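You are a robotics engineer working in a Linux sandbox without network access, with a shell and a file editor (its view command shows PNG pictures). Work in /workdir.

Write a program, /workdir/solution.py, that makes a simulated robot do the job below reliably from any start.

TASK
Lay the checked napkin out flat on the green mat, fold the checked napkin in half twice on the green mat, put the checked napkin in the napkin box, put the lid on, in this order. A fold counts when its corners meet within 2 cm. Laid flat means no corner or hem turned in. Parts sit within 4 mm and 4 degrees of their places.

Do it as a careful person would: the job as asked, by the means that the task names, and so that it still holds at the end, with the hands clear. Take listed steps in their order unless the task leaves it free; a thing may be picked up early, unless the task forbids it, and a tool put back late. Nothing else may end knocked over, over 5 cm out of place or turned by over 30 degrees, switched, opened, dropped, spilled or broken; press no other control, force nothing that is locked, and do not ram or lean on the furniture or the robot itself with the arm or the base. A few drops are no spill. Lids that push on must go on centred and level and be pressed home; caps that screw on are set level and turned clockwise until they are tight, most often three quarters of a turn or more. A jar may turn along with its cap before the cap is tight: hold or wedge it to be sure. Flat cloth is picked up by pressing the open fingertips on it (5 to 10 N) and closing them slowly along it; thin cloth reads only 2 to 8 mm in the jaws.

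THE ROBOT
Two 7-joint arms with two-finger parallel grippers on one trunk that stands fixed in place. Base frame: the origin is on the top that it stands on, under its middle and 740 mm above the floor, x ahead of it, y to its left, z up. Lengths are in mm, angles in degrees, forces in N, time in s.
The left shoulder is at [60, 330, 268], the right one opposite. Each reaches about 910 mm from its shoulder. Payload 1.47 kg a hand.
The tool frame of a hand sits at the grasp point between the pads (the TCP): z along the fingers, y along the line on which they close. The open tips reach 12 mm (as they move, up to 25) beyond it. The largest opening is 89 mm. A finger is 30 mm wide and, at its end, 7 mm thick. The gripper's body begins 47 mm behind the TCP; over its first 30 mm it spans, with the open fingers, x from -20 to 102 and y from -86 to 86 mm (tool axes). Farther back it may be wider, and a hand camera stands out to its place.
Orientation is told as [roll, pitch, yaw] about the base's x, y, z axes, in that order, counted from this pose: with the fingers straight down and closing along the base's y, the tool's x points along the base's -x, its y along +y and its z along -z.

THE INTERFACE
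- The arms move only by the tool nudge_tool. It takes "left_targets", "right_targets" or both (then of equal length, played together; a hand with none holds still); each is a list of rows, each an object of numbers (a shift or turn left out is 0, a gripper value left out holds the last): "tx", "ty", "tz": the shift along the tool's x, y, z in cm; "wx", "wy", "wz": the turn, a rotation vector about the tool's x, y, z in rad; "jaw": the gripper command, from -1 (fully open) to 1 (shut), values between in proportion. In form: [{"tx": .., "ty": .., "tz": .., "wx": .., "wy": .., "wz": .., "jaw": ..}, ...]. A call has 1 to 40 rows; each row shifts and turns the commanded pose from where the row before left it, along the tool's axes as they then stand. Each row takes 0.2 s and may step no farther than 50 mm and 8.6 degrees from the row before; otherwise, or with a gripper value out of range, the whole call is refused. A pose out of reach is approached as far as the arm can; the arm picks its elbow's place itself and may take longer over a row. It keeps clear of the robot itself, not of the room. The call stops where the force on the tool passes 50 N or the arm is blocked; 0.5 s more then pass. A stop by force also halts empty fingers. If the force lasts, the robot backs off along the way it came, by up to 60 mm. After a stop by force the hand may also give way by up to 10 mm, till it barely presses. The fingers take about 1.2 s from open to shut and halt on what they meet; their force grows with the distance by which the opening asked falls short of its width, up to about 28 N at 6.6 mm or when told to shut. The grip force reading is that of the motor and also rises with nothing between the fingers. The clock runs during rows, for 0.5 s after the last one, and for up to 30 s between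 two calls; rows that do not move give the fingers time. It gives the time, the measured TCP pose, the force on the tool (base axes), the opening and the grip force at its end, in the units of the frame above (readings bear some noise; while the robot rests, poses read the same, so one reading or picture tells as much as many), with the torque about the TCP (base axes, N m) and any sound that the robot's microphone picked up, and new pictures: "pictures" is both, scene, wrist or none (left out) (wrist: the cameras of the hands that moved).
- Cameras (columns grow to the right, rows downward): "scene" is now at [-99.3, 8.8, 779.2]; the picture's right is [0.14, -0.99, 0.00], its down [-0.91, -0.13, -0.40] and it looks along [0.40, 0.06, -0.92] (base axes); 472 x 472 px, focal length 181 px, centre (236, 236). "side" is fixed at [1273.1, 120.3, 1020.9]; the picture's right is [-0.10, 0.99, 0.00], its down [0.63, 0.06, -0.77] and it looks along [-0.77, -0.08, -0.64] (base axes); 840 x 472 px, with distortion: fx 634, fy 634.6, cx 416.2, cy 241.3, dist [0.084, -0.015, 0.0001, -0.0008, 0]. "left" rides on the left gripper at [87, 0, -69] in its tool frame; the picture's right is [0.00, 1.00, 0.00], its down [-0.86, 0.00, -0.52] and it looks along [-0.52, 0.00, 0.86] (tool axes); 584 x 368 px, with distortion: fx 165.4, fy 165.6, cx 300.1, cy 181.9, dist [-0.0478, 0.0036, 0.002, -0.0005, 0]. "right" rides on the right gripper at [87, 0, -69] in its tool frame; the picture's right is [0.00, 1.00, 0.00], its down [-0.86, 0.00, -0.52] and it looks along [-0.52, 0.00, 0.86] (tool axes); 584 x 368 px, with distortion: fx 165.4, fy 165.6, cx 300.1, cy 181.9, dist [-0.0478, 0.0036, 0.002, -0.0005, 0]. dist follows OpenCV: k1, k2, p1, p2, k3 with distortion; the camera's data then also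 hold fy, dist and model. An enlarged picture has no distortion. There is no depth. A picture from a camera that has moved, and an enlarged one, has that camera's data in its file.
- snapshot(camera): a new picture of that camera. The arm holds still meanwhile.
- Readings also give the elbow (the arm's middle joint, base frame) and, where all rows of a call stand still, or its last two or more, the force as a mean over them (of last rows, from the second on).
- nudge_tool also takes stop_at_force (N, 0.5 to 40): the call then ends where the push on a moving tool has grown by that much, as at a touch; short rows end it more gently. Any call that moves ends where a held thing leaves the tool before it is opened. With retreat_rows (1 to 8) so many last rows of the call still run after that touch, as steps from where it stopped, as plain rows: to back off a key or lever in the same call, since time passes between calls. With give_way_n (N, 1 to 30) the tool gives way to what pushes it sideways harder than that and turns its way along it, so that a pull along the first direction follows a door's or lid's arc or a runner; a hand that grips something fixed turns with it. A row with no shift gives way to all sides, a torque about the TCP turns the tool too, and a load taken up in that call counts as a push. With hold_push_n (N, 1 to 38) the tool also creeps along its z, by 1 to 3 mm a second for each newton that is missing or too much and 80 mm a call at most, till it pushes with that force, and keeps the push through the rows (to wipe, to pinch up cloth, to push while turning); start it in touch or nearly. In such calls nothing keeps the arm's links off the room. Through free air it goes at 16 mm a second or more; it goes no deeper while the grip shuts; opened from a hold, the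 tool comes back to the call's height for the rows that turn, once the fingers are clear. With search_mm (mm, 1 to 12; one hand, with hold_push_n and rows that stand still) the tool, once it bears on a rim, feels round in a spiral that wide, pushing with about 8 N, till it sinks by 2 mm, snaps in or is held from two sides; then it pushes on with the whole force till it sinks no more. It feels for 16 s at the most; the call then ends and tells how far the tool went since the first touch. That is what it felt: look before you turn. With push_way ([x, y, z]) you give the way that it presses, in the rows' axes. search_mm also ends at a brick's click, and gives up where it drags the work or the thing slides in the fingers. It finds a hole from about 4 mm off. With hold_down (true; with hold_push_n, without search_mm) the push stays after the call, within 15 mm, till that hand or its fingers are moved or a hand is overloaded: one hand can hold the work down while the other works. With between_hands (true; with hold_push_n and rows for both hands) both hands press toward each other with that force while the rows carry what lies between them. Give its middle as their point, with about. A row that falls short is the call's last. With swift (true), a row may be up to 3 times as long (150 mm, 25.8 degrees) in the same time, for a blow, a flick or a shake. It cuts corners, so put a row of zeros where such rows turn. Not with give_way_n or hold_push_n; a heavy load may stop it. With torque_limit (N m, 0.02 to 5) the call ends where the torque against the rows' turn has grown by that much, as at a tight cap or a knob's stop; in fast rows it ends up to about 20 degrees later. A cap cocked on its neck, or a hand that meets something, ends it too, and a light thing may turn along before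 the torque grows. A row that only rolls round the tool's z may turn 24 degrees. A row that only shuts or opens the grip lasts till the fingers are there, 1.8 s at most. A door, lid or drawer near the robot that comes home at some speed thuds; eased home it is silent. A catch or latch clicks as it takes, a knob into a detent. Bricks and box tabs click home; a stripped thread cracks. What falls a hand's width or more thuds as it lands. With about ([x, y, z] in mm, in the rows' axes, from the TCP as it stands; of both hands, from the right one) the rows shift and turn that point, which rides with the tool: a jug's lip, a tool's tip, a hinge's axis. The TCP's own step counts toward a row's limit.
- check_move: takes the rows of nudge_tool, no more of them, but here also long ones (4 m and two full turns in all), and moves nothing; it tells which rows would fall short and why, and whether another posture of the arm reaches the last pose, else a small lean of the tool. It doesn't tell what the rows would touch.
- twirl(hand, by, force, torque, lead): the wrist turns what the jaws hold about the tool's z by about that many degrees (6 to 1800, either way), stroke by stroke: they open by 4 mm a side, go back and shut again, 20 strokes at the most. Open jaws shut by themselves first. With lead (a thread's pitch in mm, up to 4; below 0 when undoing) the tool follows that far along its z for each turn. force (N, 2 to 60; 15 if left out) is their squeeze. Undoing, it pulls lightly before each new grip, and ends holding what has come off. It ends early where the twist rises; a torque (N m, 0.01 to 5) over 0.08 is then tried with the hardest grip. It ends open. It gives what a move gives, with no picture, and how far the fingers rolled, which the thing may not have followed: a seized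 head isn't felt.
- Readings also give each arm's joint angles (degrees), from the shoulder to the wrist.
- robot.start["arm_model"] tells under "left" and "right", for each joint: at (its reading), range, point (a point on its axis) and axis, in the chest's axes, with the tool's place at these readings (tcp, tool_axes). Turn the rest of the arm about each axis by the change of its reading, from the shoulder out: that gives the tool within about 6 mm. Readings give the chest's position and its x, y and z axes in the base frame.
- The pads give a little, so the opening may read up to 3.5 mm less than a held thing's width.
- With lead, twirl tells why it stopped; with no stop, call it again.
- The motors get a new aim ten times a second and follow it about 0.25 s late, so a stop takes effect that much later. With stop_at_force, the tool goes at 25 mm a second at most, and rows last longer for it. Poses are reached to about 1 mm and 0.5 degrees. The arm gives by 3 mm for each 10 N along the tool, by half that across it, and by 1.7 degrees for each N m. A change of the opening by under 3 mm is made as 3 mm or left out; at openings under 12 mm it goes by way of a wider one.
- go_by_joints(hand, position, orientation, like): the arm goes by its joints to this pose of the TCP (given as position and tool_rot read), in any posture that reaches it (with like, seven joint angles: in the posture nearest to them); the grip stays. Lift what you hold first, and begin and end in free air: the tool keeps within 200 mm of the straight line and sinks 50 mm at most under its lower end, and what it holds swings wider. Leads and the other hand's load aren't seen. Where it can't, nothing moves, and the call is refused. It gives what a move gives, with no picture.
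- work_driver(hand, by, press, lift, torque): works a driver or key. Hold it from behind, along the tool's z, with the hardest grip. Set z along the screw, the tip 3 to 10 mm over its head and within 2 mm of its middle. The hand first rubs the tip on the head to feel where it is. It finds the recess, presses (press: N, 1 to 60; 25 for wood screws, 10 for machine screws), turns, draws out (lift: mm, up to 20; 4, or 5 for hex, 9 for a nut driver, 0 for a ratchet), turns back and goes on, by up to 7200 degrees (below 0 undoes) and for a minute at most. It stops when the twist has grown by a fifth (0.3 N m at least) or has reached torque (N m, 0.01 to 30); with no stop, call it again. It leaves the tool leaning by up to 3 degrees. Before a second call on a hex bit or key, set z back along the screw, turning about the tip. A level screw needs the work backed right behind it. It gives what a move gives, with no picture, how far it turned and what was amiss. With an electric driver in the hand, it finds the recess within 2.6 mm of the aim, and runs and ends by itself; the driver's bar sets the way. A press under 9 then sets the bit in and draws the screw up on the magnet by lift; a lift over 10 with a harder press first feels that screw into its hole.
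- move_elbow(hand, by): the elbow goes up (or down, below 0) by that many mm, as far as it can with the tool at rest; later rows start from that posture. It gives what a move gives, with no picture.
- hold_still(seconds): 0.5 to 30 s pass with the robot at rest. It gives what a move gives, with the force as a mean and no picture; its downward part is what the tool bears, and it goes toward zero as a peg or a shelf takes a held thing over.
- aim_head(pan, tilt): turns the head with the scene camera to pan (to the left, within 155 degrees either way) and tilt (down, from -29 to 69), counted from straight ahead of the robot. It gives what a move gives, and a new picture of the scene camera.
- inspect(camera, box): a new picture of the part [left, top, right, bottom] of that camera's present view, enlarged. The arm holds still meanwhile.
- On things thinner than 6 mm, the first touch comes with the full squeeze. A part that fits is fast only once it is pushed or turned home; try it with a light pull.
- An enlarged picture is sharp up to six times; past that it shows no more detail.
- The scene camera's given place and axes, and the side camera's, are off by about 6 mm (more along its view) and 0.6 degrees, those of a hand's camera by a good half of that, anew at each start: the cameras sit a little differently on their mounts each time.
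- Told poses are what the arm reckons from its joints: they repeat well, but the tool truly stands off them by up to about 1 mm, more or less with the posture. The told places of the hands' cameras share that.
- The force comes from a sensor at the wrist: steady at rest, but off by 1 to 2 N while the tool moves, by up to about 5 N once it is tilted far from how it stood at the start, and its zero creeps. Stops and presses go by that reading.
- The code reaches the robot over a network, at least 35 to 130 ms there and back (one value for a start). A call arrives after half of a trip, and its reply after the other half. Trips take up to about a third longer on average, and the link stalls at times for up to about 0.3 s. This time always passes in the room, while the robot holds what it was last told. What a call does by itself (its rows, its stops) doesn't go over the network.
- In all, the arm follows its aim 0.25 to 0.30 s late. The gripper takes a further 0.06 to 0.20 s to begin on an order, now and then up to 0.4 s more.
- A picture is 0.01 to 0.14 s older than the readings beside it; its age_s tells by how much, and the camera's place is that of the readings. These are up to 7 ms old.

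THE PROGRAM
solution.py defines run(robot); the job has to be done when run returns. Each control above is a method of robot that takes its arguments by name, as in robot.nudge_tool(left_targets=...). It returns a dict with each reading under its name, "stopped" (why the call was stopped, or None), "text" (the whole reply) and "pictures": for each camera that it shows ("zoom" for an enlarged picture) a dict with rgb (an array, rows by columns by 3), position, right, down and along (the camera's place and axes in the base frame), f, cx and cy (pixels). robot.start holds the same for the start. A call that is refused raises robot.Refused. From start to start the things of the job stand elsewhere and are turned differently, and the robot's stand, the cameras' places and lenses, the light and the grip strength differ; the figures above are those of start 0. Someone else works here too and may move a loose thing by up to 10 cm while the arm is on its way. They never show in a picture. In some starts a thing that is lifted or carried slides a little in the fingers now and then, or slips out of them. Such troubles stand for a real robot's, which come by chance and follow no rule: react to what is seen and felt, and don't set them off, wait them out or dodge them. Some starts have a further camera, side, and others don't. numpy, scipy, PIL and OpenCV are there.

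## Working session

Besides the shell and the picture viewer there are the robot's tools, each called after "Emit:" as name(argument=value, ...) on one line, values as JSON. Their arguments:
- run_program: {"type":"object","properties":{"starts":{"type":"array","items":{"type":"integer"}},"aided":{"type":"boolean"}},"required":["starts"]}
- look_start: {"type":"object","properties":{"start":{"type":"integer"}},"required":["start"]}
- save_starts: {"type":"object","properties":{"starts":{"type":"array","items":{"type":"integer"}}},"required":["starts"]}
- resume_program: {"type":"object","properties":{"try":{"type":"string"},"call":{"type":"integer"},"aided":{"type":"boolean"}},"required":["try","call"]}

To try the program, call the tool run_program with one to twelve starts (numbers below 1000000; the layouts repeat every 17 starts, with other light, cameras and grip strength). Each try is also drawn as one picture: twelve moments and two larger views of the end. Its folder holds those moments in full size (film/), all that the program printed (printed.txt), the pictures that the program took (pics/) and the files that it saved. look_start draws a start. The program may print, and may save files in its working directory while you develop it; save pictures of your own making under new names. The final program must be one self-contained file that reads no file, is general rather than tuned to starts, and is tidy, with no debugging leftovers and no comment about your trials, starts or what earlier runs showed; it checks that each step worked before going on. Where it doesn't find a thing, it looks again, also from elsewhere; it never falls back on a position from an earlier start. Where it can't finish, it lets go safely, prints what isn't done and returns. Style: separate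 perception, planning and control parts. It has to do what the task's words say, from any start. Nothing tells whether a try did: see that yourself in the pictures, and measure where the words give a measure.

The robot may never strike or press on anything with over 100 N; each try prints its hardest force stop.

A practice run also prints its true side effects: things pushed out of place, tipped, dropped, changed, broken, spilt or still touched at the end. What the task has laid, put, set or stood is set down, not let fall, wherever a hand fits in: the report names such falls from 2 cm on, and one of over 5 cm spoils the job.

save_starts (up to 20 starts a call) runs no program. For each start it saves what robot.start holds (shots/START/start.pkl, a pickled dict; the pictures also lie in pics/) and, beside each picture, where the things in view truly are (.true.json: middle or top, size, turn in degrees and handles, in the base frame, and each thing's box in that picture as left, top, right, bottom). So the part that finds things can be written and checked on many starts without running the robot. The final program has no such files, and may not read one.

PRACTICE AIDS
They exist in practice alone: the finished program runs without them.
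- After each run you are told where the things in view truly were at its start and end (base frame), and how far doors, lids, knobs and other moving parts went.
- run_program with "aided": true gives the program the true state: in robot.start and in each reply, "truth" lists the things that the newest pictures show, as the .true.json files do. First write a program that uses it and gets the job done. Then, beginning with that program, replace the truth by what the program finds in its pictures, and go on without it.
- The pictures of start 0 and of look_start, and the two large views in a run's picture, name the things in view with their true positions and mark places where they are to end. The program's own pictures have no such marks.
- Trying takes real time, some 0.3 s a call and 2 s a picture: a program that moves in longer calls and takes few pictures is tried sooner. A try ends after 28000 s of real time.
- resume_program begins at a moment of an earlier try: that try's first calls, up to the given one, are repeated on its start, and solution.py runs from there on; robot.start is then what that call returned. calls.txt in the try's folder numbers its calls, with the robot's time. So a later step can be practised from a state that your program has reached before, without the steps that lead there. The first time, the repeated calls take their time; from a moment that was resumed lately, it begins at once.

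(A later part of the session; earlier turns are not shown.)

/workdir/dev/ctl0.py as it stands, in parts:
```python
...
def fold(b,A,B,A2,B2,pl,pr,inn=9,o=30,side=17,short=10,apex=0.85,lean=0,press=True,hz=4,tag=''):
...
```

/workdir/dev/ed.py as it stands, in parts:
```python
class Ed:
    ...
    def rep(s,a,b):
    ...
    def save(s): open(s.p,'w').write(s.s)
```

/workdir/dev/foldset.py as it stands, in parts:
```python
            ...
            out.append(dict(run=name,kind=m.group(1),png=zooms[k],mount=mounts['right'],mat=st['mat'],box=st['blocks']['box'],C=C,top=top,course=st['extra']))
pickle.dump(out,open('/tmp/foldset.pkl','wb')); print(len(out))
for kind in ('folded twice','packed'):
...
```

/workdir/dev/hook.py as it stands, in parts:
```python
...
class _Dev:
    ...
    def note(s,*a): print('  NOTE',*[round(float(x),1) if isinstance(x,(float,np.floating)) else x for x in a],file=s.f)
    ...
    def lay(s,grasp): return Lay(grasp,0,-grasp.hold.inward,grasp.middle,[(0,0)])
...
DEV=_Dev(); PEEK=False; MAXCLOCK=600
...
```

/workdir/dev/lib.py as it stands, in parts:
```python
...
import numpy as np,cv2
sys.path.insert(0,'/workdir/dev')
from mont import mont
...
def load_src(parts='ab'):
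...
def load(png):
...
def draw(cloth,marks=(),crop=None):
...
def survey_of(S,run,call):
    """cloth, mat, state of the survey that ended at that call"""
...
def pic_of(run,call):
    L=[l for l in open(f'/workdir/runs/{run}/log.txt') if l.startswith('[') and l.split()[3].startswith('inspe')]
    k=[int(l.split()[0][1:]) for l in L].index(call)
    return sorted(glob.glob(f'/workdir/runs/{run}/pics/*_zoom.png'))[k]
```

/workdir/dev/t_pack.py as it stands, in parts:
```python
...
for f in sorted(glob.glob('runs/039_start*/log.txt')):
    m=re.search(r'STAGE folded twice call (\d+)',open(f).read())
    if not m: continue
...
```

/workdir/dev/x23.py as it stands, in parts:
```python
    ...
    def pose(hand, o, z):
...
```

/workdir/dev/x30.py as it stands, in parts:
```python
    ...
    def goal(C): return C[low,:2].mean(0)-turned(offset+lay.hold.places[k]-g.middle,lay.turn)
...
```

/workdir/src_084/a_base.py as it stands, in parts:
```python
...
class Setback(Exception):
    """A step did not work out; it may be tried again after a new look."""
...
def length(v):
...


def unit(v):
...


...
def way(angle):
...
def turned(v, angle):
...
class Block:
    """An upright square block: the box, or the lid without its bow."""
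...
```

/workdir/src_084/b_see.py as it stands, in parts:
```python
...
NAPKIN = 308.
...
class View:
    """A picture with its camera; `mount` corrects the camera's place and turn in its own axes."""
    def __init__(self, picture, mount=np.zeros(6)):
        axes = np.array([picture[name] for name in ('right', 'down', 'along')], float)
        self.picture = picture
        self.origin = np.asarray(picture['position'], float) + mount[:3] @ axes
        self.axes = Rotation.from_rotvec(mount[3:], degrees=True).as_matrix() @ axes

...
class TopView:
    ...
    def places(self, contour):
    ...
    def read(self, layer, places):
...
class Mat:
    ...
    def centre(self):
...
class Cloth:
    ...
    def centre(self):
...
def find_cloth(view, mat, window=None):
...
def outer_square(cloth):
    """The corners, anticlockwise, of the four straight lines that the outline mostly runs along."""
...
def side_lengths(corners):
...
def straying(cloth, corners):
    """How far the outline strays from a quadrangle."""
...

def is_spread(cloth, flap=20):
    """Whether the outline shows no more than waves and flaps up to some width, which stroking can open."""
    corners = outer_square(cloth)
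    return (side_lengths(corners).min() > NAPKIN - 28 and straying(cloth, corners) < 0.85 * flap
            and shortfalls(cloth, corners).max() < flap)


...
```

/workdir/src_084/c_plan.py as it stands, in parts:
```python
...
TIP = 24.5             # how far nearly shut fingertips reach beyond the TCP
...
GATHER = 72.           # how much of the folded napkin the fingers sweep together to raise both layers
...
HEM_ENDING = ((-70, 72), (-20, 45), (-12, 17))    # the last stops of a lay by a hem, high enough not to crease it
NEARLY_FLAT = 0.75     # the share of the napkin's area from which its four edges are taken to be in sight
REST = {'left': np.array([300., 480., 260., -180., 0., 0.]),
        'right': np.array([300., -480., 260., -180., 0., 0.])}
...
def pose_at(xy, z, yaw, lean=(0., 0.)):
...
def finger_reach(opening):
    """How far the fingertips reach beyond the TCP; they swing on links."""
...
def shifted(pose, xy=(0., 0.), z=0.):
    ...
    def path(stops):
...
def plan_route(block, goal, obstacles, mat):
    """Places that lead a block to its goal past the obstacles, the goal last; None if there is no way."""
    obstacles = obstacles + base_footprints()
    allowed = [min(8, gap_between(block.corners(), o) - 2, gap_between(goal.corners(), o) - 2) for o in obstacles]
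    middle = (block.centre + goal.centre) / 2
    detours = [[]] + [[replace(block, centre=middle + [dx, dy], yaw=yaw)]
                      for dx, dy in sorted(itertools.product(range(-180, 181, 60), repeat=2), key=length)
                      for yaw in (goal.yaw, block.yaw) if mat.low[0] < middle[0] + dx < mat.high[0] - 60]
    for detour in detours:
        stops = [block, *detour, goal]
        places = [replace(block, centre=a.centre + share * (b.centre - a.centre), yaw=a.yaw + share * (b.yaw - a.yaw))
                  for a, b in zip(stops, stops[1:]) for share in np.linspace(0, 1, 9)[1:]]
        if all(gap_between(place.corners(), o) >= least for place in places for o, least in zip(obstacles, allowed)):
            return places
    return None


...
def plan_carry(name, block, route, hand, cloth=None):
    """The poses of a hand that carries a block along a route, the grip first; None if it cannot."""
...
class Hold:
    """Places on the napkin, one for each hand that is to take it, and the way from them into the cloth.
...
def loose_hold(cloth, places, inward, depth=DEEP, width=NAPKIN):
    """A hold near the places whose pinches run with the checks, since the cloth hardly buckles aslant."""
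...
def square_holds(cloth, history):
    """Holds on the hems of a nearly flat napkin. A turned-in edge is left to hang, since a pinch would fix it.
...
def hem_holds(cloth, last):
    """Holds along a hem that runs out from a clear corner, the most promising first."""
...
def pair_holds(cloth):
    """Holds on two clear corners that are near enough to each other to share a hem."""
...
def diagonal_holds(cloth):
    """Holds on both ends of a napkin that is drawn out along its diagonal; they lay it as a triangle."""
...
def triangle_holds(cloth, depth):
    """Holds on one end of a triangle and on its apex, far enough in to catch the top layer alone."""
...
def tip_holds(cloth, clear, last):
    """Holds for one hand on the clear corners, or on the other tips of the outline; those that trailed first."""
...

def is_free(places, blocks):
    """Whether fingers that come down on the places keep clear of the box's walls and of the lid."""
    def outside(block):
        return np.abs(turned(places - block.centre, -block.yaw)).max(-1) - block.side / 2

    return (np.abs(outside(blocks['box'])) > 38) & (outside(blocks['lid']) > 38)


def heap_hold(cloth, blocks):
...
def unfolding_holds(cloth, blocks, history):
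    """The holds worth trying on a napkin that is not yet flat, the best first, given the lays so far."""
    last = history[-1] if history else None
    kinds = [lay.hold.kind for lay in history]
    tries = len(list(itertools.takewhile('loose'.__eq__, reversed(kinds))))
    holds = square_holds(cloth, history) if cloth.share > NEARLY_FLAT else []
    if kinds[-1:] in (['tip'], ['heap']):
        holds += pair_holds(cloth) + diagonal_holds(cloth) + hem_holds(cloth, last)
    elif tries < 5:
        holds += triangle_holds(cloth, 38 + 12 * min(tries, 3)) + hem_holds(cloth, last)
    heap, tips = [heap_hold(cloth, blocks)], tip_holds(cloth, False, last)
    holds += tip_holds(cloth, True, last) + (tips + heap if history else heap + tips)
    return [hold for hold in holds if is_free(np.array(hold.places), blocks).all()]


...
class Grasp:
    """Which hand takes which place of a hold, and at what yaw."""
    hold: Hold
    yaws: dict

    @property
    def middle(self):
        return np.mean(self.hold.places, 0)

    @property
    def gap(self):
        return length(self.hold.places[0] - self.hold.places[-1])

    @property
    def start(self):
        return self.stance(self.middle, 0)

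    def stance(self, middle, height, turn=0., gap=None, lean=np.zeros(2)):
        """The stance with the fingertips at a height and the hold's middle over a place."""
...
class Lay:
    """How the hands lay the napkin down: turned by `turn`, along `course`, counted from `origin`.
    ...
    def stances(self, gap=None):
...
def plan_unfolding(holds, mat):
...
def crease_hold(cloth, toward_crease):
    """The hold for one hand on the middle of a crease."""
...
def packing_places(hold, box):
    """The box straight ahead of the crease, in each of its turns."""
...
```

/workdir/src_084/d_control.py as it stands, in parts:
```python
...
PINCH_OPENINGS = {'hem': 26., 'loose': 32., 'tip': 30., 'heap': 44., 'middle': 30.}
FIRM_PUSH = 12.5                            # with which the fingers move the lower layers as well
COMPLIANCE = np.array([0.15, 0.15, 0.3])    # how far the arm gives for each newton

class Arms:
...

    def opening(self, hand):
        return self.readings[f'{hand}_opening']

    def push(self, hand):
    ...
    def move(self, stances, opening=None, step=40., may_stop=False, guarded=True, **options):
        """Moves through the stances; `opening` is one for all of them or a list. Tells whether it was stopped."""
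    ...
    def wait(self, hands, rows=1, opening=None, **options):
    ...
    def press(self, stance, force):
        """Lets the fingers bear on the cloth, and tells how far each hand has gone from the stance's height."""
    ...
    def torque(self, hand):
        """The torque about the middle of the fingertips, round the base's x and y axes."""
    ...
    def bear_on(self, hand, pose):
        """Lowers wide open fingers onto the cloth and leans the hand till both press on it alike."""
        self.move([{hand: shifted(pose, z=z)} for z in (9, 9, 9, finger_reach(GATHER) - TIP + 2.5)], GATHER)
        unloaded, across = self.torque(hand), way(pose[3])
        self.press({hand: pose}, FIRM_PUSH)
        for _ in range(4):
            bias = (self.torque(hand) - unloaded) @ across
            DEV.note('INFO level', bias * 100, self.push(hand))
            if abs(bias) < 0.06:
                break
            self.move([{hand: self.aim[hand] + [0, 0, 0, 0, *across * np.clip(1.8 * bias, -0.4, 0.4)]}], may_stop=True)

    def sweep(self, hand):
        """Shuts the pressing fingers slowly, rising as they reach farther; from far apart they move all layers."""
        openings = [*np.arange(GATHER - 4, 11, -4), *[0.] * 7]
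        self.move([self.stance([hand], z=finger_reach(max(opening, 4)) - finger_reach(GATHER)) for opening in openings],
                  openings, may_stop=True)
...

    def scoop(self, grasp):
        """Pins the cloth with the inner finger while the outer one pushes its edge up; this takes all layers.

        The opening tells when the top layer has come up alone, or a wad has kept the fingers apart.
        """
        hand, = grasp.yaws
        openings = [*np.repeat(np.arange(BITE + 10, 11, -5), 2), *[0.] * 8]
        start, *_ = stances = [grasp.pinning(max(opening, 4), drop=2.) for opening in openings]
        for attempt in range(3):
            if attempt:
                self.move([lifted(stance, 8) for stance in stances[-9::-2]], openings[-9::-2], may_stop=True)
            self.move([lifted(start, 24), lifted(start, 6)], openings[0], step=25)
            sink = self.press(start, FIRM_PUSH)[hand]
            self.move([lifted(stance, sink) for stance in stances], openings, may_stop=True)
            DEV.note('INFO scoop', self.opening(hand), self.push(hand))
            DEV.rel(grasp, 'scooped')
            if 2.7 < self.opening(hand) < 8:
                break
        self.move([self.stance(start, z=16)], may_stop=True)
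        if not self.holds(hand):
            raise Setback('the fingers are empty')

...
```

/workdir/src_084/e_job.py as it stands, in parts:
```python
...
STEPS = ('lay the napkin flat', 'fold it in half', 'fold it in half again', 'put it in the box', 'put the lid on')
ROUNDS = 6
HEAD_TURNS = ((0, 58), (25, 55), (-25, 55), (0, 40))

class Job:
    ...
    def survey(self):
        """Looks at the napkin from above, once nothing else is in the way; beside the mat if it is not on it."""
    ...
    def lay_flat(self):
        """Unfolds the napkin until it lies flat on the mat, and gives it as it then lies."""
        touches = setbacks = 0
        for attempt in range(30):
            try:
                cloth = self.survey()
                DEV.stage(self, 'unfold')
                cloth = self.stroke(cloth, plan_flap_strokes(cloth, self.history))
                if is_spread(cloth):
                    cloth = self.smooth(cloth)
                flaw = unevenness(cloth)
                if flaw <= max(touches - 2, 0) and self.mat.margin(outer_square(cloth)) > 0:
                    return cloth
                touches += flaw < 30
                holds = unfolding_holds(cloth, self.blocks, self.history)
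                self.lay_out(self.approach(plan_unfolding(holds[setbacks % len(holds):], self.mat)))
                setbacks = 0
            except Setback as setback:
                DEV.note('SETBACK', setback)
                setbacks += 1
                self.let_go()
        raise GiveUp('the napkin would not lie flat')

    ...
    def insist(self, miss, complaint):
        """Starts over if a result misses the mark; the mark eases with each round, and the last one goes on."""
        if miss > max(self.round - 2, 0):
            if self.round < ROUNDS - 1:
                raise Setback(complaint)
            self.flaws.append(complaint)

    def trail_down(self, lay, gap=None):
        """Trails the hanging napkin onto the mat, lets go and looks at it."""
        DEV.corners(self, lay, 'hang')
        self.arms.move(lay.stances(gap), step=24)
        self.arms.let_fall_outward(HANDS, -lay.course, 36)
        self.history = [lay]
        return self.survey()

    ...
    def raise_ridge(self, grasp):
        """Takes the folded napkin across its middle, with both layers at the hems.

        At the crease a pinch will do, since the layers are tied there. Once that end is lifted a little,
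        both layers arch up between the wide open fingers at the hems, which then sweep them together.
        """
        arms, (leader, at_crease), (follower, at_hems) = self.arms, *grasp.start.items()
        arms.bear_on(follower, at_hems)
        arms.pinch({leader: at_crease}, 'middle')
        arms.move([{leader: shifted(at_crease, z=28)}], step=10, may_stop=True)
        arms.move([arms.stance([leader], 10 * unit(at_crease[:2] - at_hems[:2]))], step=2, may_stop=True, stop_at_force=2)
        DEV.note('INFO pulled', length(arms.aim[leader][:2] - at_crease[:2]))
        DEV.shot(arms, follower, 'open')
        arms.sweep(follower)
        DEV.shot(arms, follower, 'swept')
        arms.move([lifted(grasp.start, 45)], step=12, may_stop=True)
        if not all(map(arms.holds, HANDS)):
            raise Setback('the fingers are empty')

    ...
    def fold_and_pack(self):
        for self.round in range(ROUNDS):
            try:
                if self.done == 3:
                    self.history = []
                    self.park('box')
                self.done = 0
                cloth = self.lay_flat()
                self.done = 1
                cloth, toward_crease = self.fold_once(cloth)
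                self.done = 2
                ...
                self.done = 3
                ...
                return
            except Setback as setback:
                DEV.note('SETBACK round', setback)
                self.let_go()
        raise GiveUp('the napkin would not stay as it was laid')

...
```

View /workdir/v/m.png

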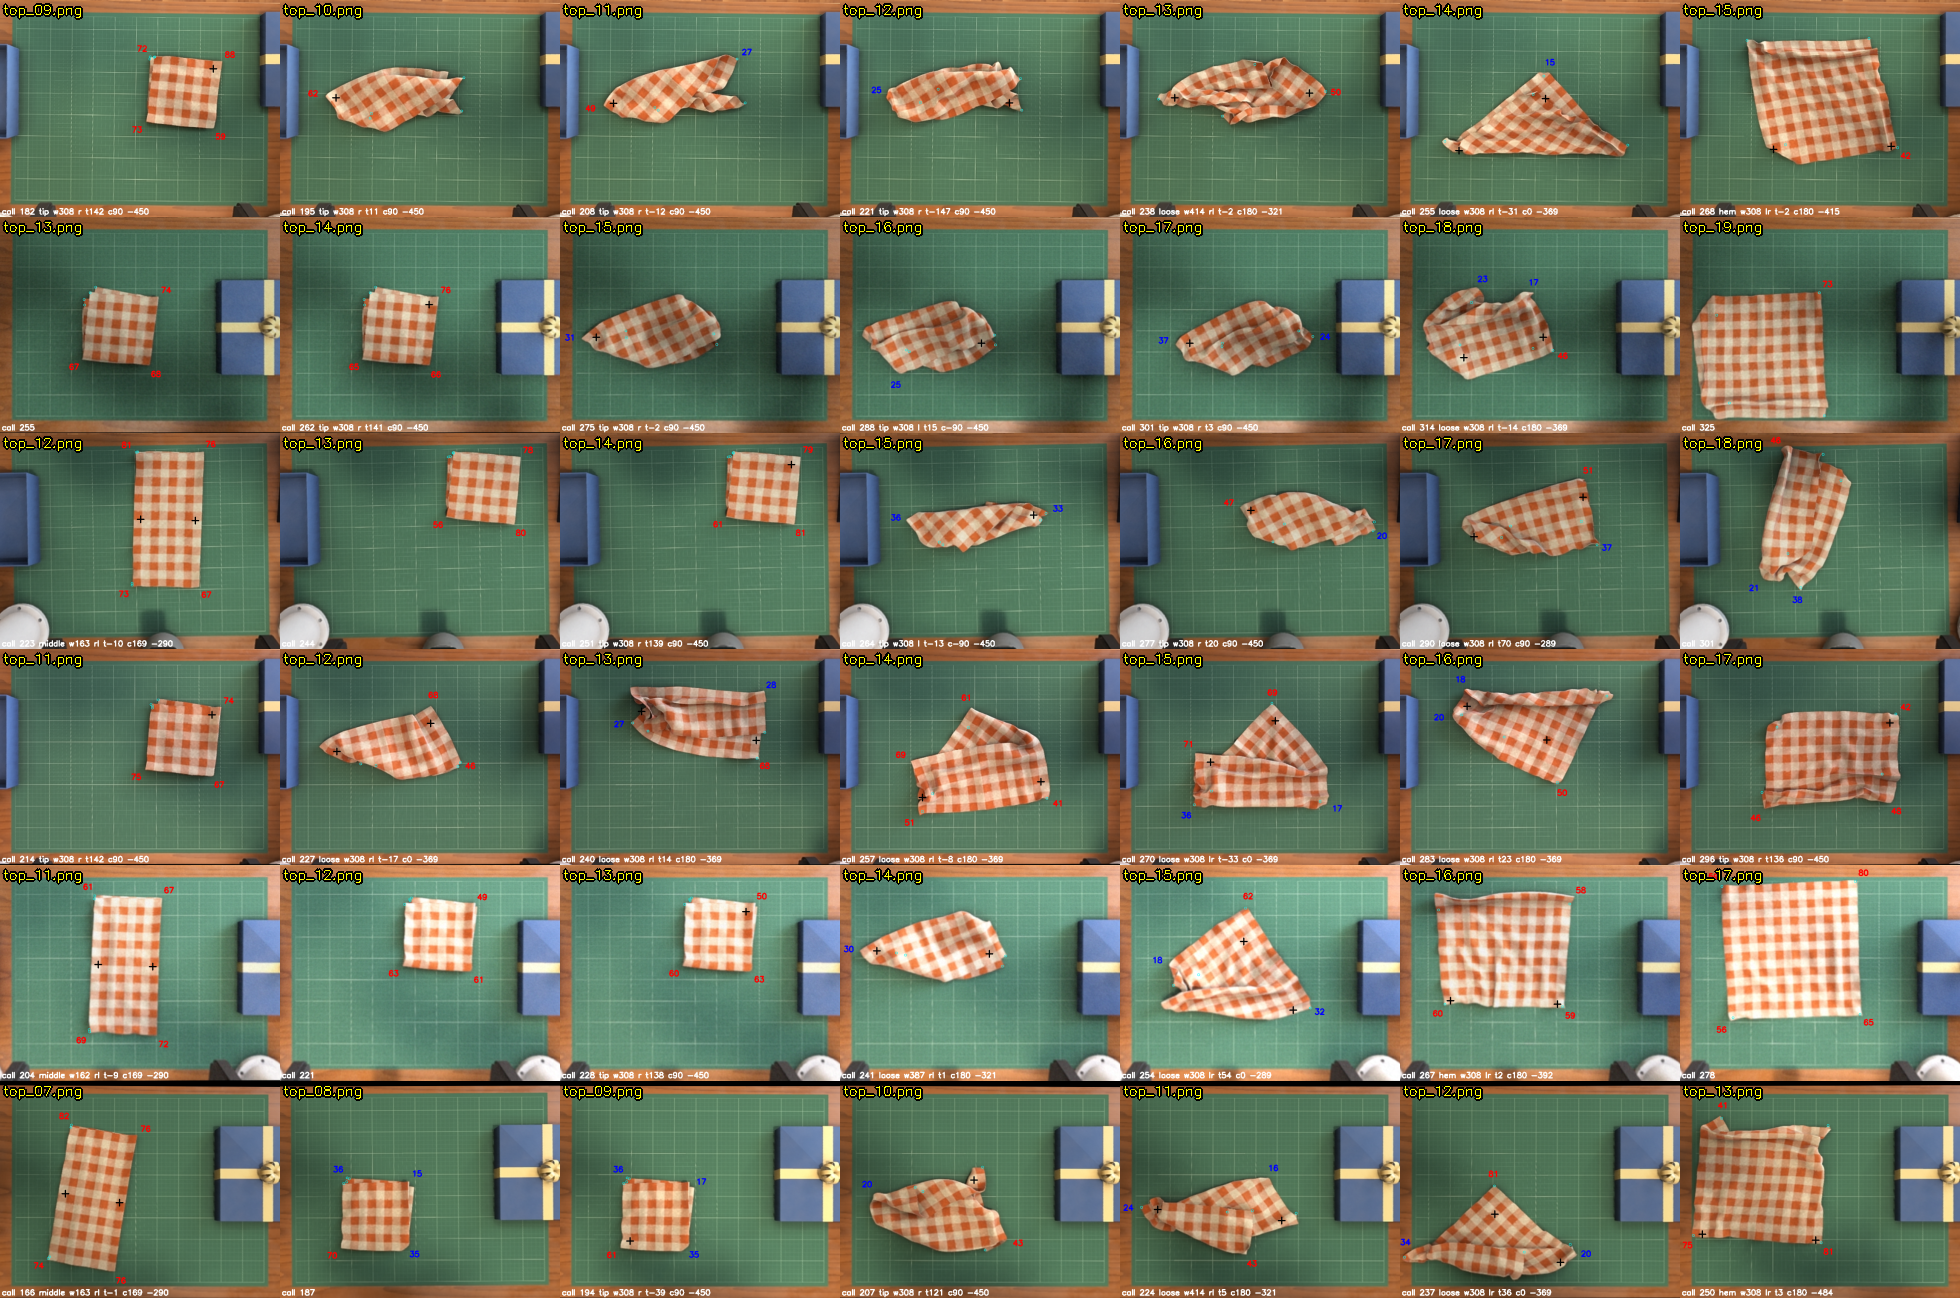

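```bash
cd /workdir && cat > /tmp/e1.py <<'E'
import sys; sys.path.insert(0,'/workdir/dev')
from ed import Ed
d=Ed('d')
d.rep('''FIRM_PUSH = 12.5                            # with which the fingers move the lower layers as well
''','''FIRM_PUSH = 12.5                            # with which the fingers move all four layers
''')
s=open('/workdir/src/d_control.py').read()
a=s.index('        self.move([{hand: shifted(pose, z=z)} for z in (9, 9, 9,'); b=s.index('    def scoop(')
d.rep(s[a:b],'''        self.move([{hand: shifted(pose, z=z)} for z in (9, 9, 9, finger_reach(GATHER) - TIP + 2.5)], GATHER)
        unloaded, across = self.torque(hand), way(pose[3])
        self.press({hand: pose}, 8)
        lean = across * np.clip(2.2 * (self.torque(hand) - unloaded) @ across, -0.6, 0.6)
        self.move([{hand: self.aim[hand] + [0, 0, 0, 0, *lean]}], may_stop=True)

    def sweep(self, hand, force):
        """Shuts the pressing fingers slowly; from far apart they move the lower layer too."""
        openings = [*np.arange(GATHER - 6, 0, -6), 0, 0, 0, 0]
        if self.move([self.stance([hand])] * len(openings), openings, hold_push_n=force, may_stop=True):
            self.wait([hand], 4, 0, may_stop=True)
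        DEV.note('INFO sweep', self.opening(hand), self.push(hand))

''')
d.rep('if 2.7 < self.opening(hand) < 8:','if 2.5 < self.opening(hand) < 8:')
d.rep('''    def opening(self, hand):
''','''    @property
    def clock(self):
        return self.readings['clock']

    def opening(self, hand):
''')
d.save()

c=Ed('c')
c.rep('''    detours = [[]] + [[replace(block, centre=middle + [dx, dy], yaw=yaw)]
                      for dx, dy in sorted(itertools.product(range(-180, 181, 60), repeat=2), key=length)
                      for yaw in (goal.yaw, block.yaw) if mat.low[0] < middle[0] + dx < mat.high[0] - 60]
''','''    centres = [middle + shift for shift in sorted(itertools.product(range(-180, 181, 60), repeat=2), key=length)]
    centres += [goal.centre + run * way(goal.yaw + turn) for run in (120, 190, 250) for turn in (0, 90, 180, 270)]
    detours = [[]] + [[replace(block, centre=centre, yaw=yaw)] for centre in centres for yaw in (goal.yaw, block.yaw)
                      if min(mat.low[0], goal.centre[0] - 30) < centre[0] < mat.high[0] - 60]
''')
c.rep('''NEARLY_FLAT = 0.75     # the share of the napkin's area from which its four edges are taken to be in sight
''','')
c.rep('''def is_free(places, blocks):''','''def open_corner_hold(cloth, fold):
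    """The hold on the corner where the second fold has brought all hems together; hung by it, the napkin opens."""
    at_crease, at_hems = fold.hold.places
    inward = unit(turned(unit(at_crease - at_hems), fold.turn) + fold.course)
    return loose_hold(cloth, [min(outer_square(cloth), key=lambda corner: corner @ inward) + 40 * inward], inward)


def is_free(places, blocks):''')
s=open('/workdir/src/c_plan.py').read()
a=s.index("    holds = square_holds(cloth, history) if cloth.share > NEARLY_FLAT"); b=s.index("    return [hold for hold in holds if is_free(")
c.rep(s[a:b],'''    hung = kinds[-1:] in (['tip'], ['heap'])
    holds = square_holds(cloth, history) if is_nearly_flat(cloth) else []
    if hung:
        holds += pair_holds(cloth) + diagonal_holds(cloth) + hem_holds(cloth, last)
    elif kinds[-1:] == ['middle'] and last.hold.width < 0.75 * NAPKIN and cloth.share < 0.4:
        holds.append(open_corner_hold(cloth, last))
    elif tries < 5:
        holds += triangle_holds(cloth, 38 + 12 * min(tries, 3)) + hem_holds(cloth, last)
    heap, tips = [heap_hold(cloth, blocks)], tip_holds(cloth, False, last)
    holds += sorted(tip_holds(cloth, True, last) + (tips + heap if history else heap + tips),
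                    key=lambda hold: hung and length(hold.places[0] - last.origin) < 70)
''')
c.save()

b=Ed('b')
b.rep('''def is_spread(cloth, flap=20):''','''def is_nearly_flat(cloth):
    """Whether the outline has four edges, one of them at least as good as whole."""
    corners = outer_square(cloth)
    sides = side_lengths(corners)
    return cloth.share > 0.75 or (cloth.share > 0.63 and sides.min() > 0.62 * NAPKIN
                                  and abs(sides.max() - NAPKIN) < 25 and straying(cloth, corners) < 24)


def is_spread(cloth, flap=20):''')
b.save()

e=Ed('e')
e.rep('''ROUNDS = 6
''','''ROUNDS = 10            # how often the napkin is laid out and folded at the most
PATIENCE = 1400.       # the robot's time, in seconds, after which it is not laid out anew
''')
e.rep('''        for attempt in range(30):
            try:
                cloth = self.survey()
''','''        while self.arms.clock < PATIENCE and setbacks < 8:
            try:
                cloth = self.survey()
''')
e.rep("if flaw <= max(touches - 2, 0) and","if flaw <= max(touches - 2, 0) / 2 and")
e.rep('''        if miss > max(self.round - 2, 0):
            if self.round < ROUNDS - 1:
                raise Setback(complaint)
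''','''        if miss > max(self.round - 2, 0) / 2:
            if self.round < ROUNDS - 1 and self.arms.clock < PATIENCE - 200:
                raise Setback(complaint)
''')
e.rep('''        self.arms.move(lay.stances(gap), step=24)
''','''        stances = lay.stances(gap)
        if self.arms.move(stances, step=24, may_stop=True):
            self.arms.move([{hand: pose_at(pose, stances[-1][hand][2], pose[3]) for hand, pose in self.arms.aim.items()}],
                           step=15, may_stop=True)
''')
e.rep("        arms.sweep(follower)\n","        arms.sweep(follower, 8 + 2 * (self.round % 3))\n")
e.rep('''                DEV.note('SETBACK round', setback)
''','''                DEV.note('SETBACK round', setback)
                print(f'Starting over at {self.arms.clock:.0f} s: {setback}.')
''')
e.save()
E
python3 /tmp/e1.py && cat > /tmp/t6.py <<'E'
import sys; sys.path.insert(0,'/workdir/dev')
from lib import *
import time
S=load_src('abc')
D=pickle.load(open('/tmp/foldset.pkl','rb')); tiles=[]
def hist(st): return [S.Lay(S.Grasp(S.Hold(**{k:v for k,v in a.items() if k in S.Hold.__dataclass_fields__}),y),*r) for a,y,*r in st.get('history',[])]
import re
for run in sorted(glob.glob('/workdir/runs/08[234]_start*')):
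    name=run.split('/')[-1]
    for m in re.finditer(r'STAGE folded twice call (\d+)',open(run+'/log.txt').read()):
        cl,mat,st,mounts,aim=survey_of(S,name,int(m.group(1)))
        blocks={k:S.Block(**v) for k,v in st['blocks'].items()}
        t=time.time(); res=[]
        for dx,dy in ((0,0),(12,25),(-12,-25),(-12,25)):
            hold=S.crease_hold(cl,st['extra']); hold=S.replace(hold,places=[hold.places[0]+[dx,dy]])
            obs=[blocks['lid'].corners(),*st['clutter'],S.outer_square(cl)+[dx,dy]]; ok=''
            for g in S.packing_places(hold,blocks['box']):
                r=S.plan_route(blocks['box'],g,obs,mat)
                ok+='-' if not r else ('Y' if S.plan_carry('box',blocks['box'],r,'left',cl) else 'r')
            res.append(ok)
        H=hist(st); hs=S.unfolding_holds(cl,blocks,H); lay=next(S.plan_unfolding(hs,mat))
        print(name,mat.centre,cl.centre,res,round(time.time()-t,1),lay.hold.kind,lay.hold is hs[0],list(lay.grasp.yaws),round(lay.turn),lay.course)
        tiles.append(cv2.resize(draw(cl,lay.hold.places),None,fx=.42,fy=.42))
h=min(t.shape[0] for t in tiles); w=min(t.shape[1] for t in tiles); tiles=[t[:h,:w] for t in tiles][-28:]
cv2.imwrite('/workdir/v/m.png',np.vstack([np.hstack(tiles[r:r+7]) for r in range(0,28,7)]))
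E
python3 /tmp/t6.py
```

```text
082_start17 [ 264.  -100.5] [ 390.6 -103.4] ['YYY', 'YYY', 'YYY', 'Y-Y'] 3.3 tip True ['right'] 56 [0. 1.]
082_start18 [364.5   0. ] [ 405.  -100.4] ['YYY', 'YYY', 'YYY', 'YYY'] 2.4 tip True ['right'] 56 [0. 1.]
082_start19 [364.5  49.5] [ 406.1 -100.5] ['YYY', 'YYY', 'YYY', 'YYY'] 3.8 tip True ['right'] 56 [0. 1.]
082_start21 [262.5  51. ] [ 389.7 -100.6] ['YYY', 'YYY', 'YYY', 'Y-Y'] 2.5 tip True ['right'] 56 [0. 1.]
082_start25 [315.  -49.5] [ 408.9 -103.5] ['YYY', 'YYY', 'YYY', 'YYY'] 1.7 tip True ['right'] 56 [0. 1.]
082_start26 [315. -48.] [ 408.3 -103.3] ['YYY', 'YYY', 'YYY', 'YYY'] 1.3 tip True ['right'] 56 [0. 1.]
082_start30 [366.  -49.5] [403.7 -96. ] ['YYY', 'YYY', 'YrY', 'YYY'] 1.3 tip True ['right'] 55 [0. 1.]
082_start31 [ 414.  -148.5] [ 406.2 -101.8] ['YYY', 'YYY', 'YYY', 'YYY'] 2.3 tip True ['right'] 56 [0. 1.]
082_start33 [ 469.5 -202.5] [ 417.4 -109.3] ['YYY', 'YYY', 'YYY', 'YYY'] 3.3 tip True ['right'] 56 [0. 1.]
083_start17 [ 264.  -100.5] [ 392.9 -102.3] ['YYY', 'YYY', 'YYY', 'YYY'] 1.0 tip True ['right'] 56 [0. 1.]
083_start18 [366.   3.] [ 405.1 -101. ] ['YYY', 'YYY', 'YYY', 'YYY'] 1.6 tip True ['right'] 55 [0. 1.]
083_start18 [366.   3.] [403.6 -97.8] ['YYY', 'YYY', 'YYY', 'YYY'] 2.4 tip True ['right'] 56 [0. 1.]
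083_start20 [315.    1.5] [403.2 -96.9] ['YYY', 'YYY', 'YYY', 'YYY'] 1.1 tip True ['right'] 56 [0. 1.]
083_start21 [264.  51.] [ 395.  -100.9] ['YYY', 'YYY', 'YYY', 'Y-Y'] 2.1 tip True ['right'] 56 [0. 1.]
083_start21 [264.  51.] [ 390.6 -100.6] ['YYY', 'YYY', 'YYY', 'Y-Y'] 2.4 tip True ['right'] 56 [0. 1.]
083_start22 [363.  -49.5] [404.7 -95.6] ['YYY', 'YYY', 'YYY', 'YYY'] 2.4 tip True ['right'] 56 [0. 1.]
083_start23 [ 415.5 -148.5] [405.4 -98.8] ['YYY', 'YYY', 'YYY', 'YYY'] 2.4 tip True ['right'] 55 [0. 1.]
083_start24 [414.    1.5] [ 405.8 -101.6] ['YYY', 'YYY', 'YYY', 'YYY'] 2.5 tip True ['right'] 55 [0. 1.]
083_start25 [315.  -49.5] [ 402.9 -102.4] ['YYY', 'YYY', 'YYY', 'YYY'] 0.8 tip True ['right'] 56 [0. 1.]
083_start27 [ 415.5 -100.5] [404.8 -93.9] ['YYY', 'YYY', 'YYY', 'YYY'] 0.7 tip True ['right'] 56 [0. 1.]
083_start29 [265.5 -51. ] [ 386.9 -105.4] ['YYY', 'YYY', 'YYY', 'Y-Y'] 2.4 tip True ['right'] 56 [0. 1.]
083_start31 [ 417. -150.] [ 404.6 -100.4] ['YYY', 'YYY', 'YYY', 'YYY'] 2.4 tip True ['right'] 56 [0. 1.]
083_start32 [ 465.  -199.5] [ 406.7 -101. ] ['YYY', 'YYY', 'YYY', 'YYY'] 2.2 tip True ['right'] 56 [0. 1.]
084_start17 [ 264.  -100.5] [387.6 -99.9] ['YYY', 'YYY', 'YYY', 'Y-Y'] 2.4 tip True ['right'] 56 [0. 1.]
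084_start18 [366.    1.5] [ 404.5 -100.8] ['YYY', 'YYY', 'YYY', 'YYY'] 1.6 tip True ['right'] 55 [0. 1.]
084_start31 [ 414. -150.] [ 408.4 -100.2] ['YYY', 'YYY', 'YYY', 'YYY'] 2.2 tip True ['right'] 56 [0. 1.]
084_start33 [ 469.5 -201. ] [ 403.6 -101.2] ['YYY', 'YYY', 'YYY', 'YYY'] 3.8 tip True ['right'] 56 [0. 1.]
084_start36 [364.5  51. ] [ 407.5 -101.1] ['YYY', 'YYY', 'YYY', 'YYY'] 3.3 tip True ['right'] 55 [0. 1.]
084_start38 [264.  48.] [ 389.9 -100.1] ['YYY', 'YYY', 'YYY', 'Y-Y'] 2.0 tip True ['right'] 56 [0. 1.]
084_start43 [316.5 -52.5] [405.1 -97.8] ['YYY', 'YYY', 'YYY', 'YYY'] 1.2 tip True ['right'] 56 [0. 1.]
084_start43 [316.5 -52.5] [405.3 -97.2] ['YYY', 'YYY', 'YYY', 'YYY'] 1.3 tip True ['right'] 56 [0. 1.]
084_start45 [364.5  -1.5] [ 407.9 -102.6] ['YYY', 'YYY', 'YYY', 'YYY'] 0.7 tip True ['right'] 56 [0. 1.]
084_start49 [ 465.  -199.5] [405.1 -97.6] ['YYY', 'YYY', 'YYY', 'YYY'] 2.7 tip True ['right'] 56 [0. 1.]
084_start49 [ 465.  -199.5] [401.3 -96.7] ['YYY', 'YYY', 'YYY', 'YYY'] 2.6 tip True ['right'] 56 [0. 1.]
```

View /workdir/v/m.png

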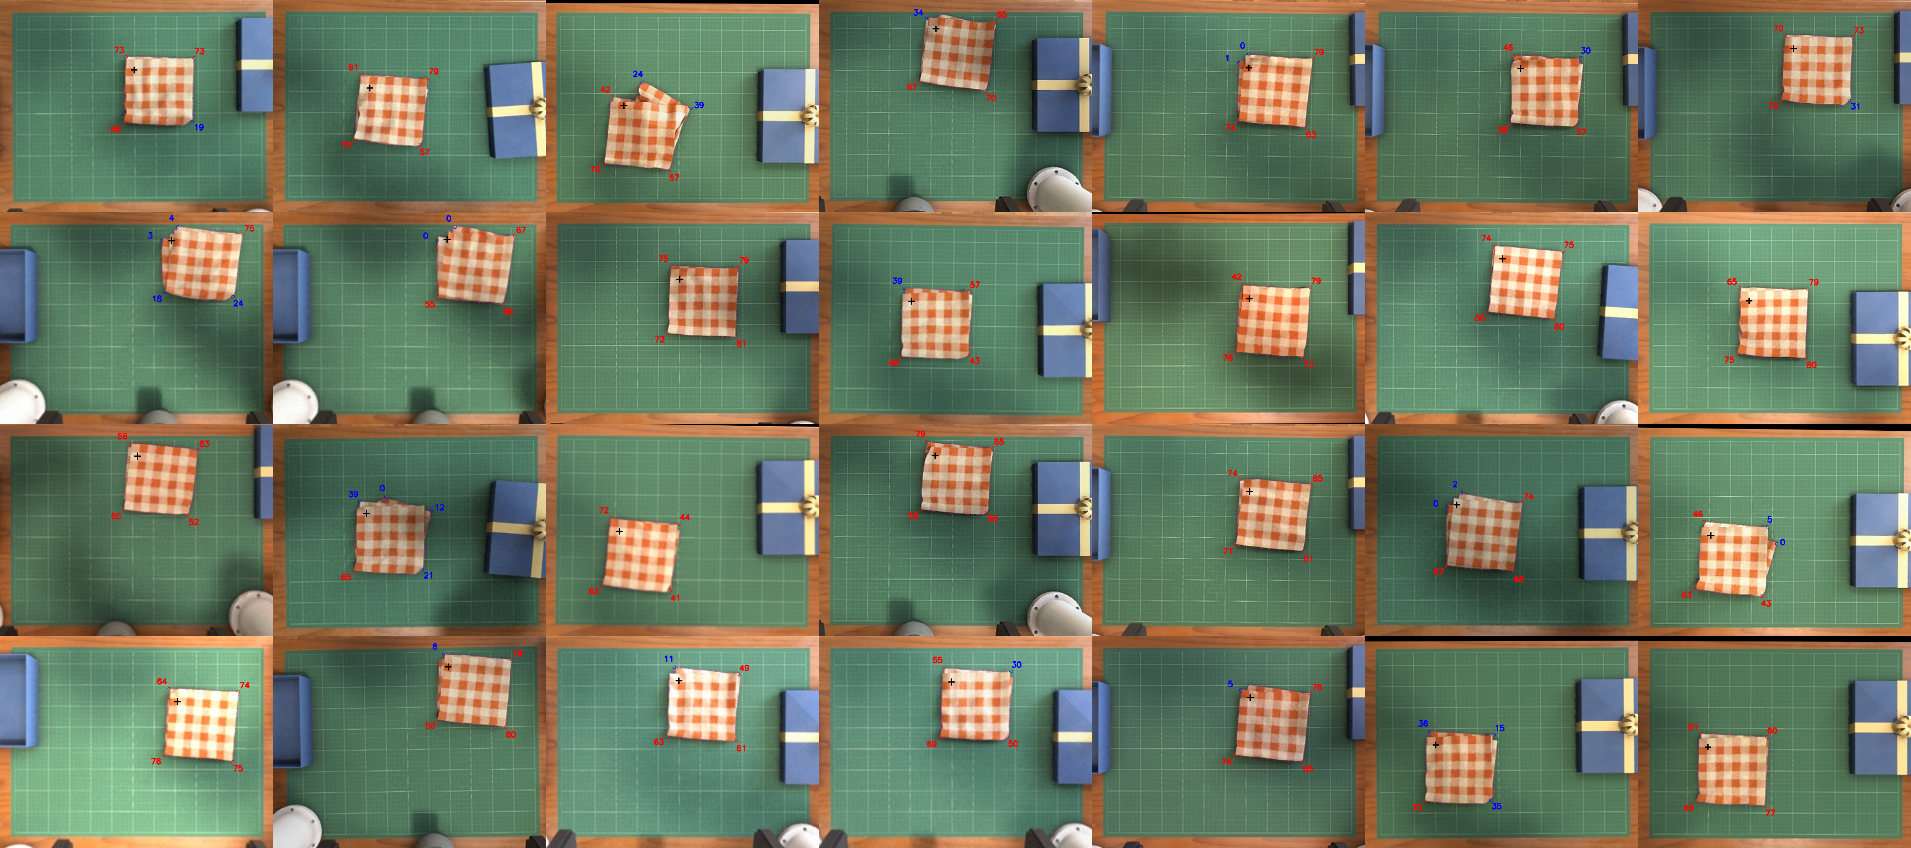

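```bash
cd /workdir && sed -i 's/key=lambda corner: corner @ inward) + 40 \* inward/key=lambda corner: corner @ inward) + 46 * inward/' src/c_plan.py && cat > /tmp/t7.py <<'E'
import sys; sys.path.insert(0,'/workdir/dev')
from lib import *
import re
from multiprocessing import Pool
S=load_src('abc')
def hist(st): return [S.Lay(S.Grasp(S.Hold(**{k:v for k,v in a.items() if k in S.Hold.__dataclass_fields__}),y),*r) for a,y,*r in st.get('history',[])]
def one(a):
    name,call=a
    try: cl,mat,st,mounts,aim=survey_of(S,name,call)
    except Exception as e: return None
    if cl is None: return None
    blocks={k:S.Block(**v) for k,v in st['blocks'].items()}
    hs=S.unfolding_holds(cl,blocks,hist(st))
    if 0.6<cl.share<=0.75:
        lay=next(S.plan_unfolding(hs,mat),None); im=draw(cl,lay.hold.places if lay else [])
        cv2.putText(im,f'{name[1:3]}_{name[9:]} {cl.share:.2f} {S.is_nearly_flat(cl)} {lay.hold.kind}',(5,40),0,1.2,(255,255,255),3)
        return cv2.resize(im,(280,216))
jobs=[(run.split('/')[-1],int(m.group(1))) for run in sorted(glob.glob('/workdir/runs/08[234]_start*')) for m in re.finditer(r'STAGE unfold call (\d+)',open(run+'/log.txt').read())]
with Pool(8) as p: T=[t for t in p.map(one,jobs) if t is not None]
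print(len(jobs),len(T))
# napkin in the box
for name in ('084_start36','083_start22','083_start24','083_start29'):
    f=sorted(glob.glob(f'/workdir/runs/{name}/state_*.pkl'))[-1]; clock,st,mounts,aim=pickle.load(open(f,'rb')); mat=S.Mat(**st['mat']); blocks={k:S.Block(**v) for k,v in st['blocks'].items()}
    box=blocks['box'].centre
    for png in sorted(glob.glob(f'/workdir/runs/{name}/pics/*_left.png'))[::-1]:
        p=load(png)
        if np.linalg.norm(np.array(p['position'])[:2]-box)<110 and p['position'][2]>250: break
    cl=S.find_cloth(S.View(p,mounts['left']),mat,window=(np.array([150,box[1]-330]),box+250))
    hs=S.unfolding_holds(cl,blocks,[]); lay=next(S.plan_unfolding(hs,mat),None)
    print(name,png[-14:],box,cl.share,cl.centre,lay and (lay.hold.kind,lay.hold.places,lay.grasp.yaws))
    T.append(cv2.resize(draw(cl,lay.hold.places),(280,216)))
while len(T)%7: T.append(np.zeros_like(T[0]))
cv2.imwrite('/workdir/v/m.png',np.vstack([np.hstack(T[r:r+7]) for r in range(0,len(T),7)]))
E
nproc; OMP_NUM_THREADS=1 timeout 200 python3 /tmp/t7.py
```

```text
2
393 24
084_start36 s/273_left.png [455.6 231. ] 0.31139315230224324 [450.  232.1] ('heap', [array([452., 232.])], {'right': -3.818778788554482})
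083_start22 s/325_left.png [396.9 223.4] 0.2977525721032215 [387.  226.2] ('tip', [array([475.9, 228.1])], {'right': -132.70655412217315})
083_start24 s/281_left.png [515.5 259.1] 0.29111148591668073 [497.2 261.9] ('tip', [array([551.9, 193.8])], {'left': -278.96453202292196})
083_start29 s/367_left.png [314.3 223.5] 0.2859778208804183 [308.2 224.4] ('heap', [array([311. , 225.5])], {'right': -31.66527635116944})
```

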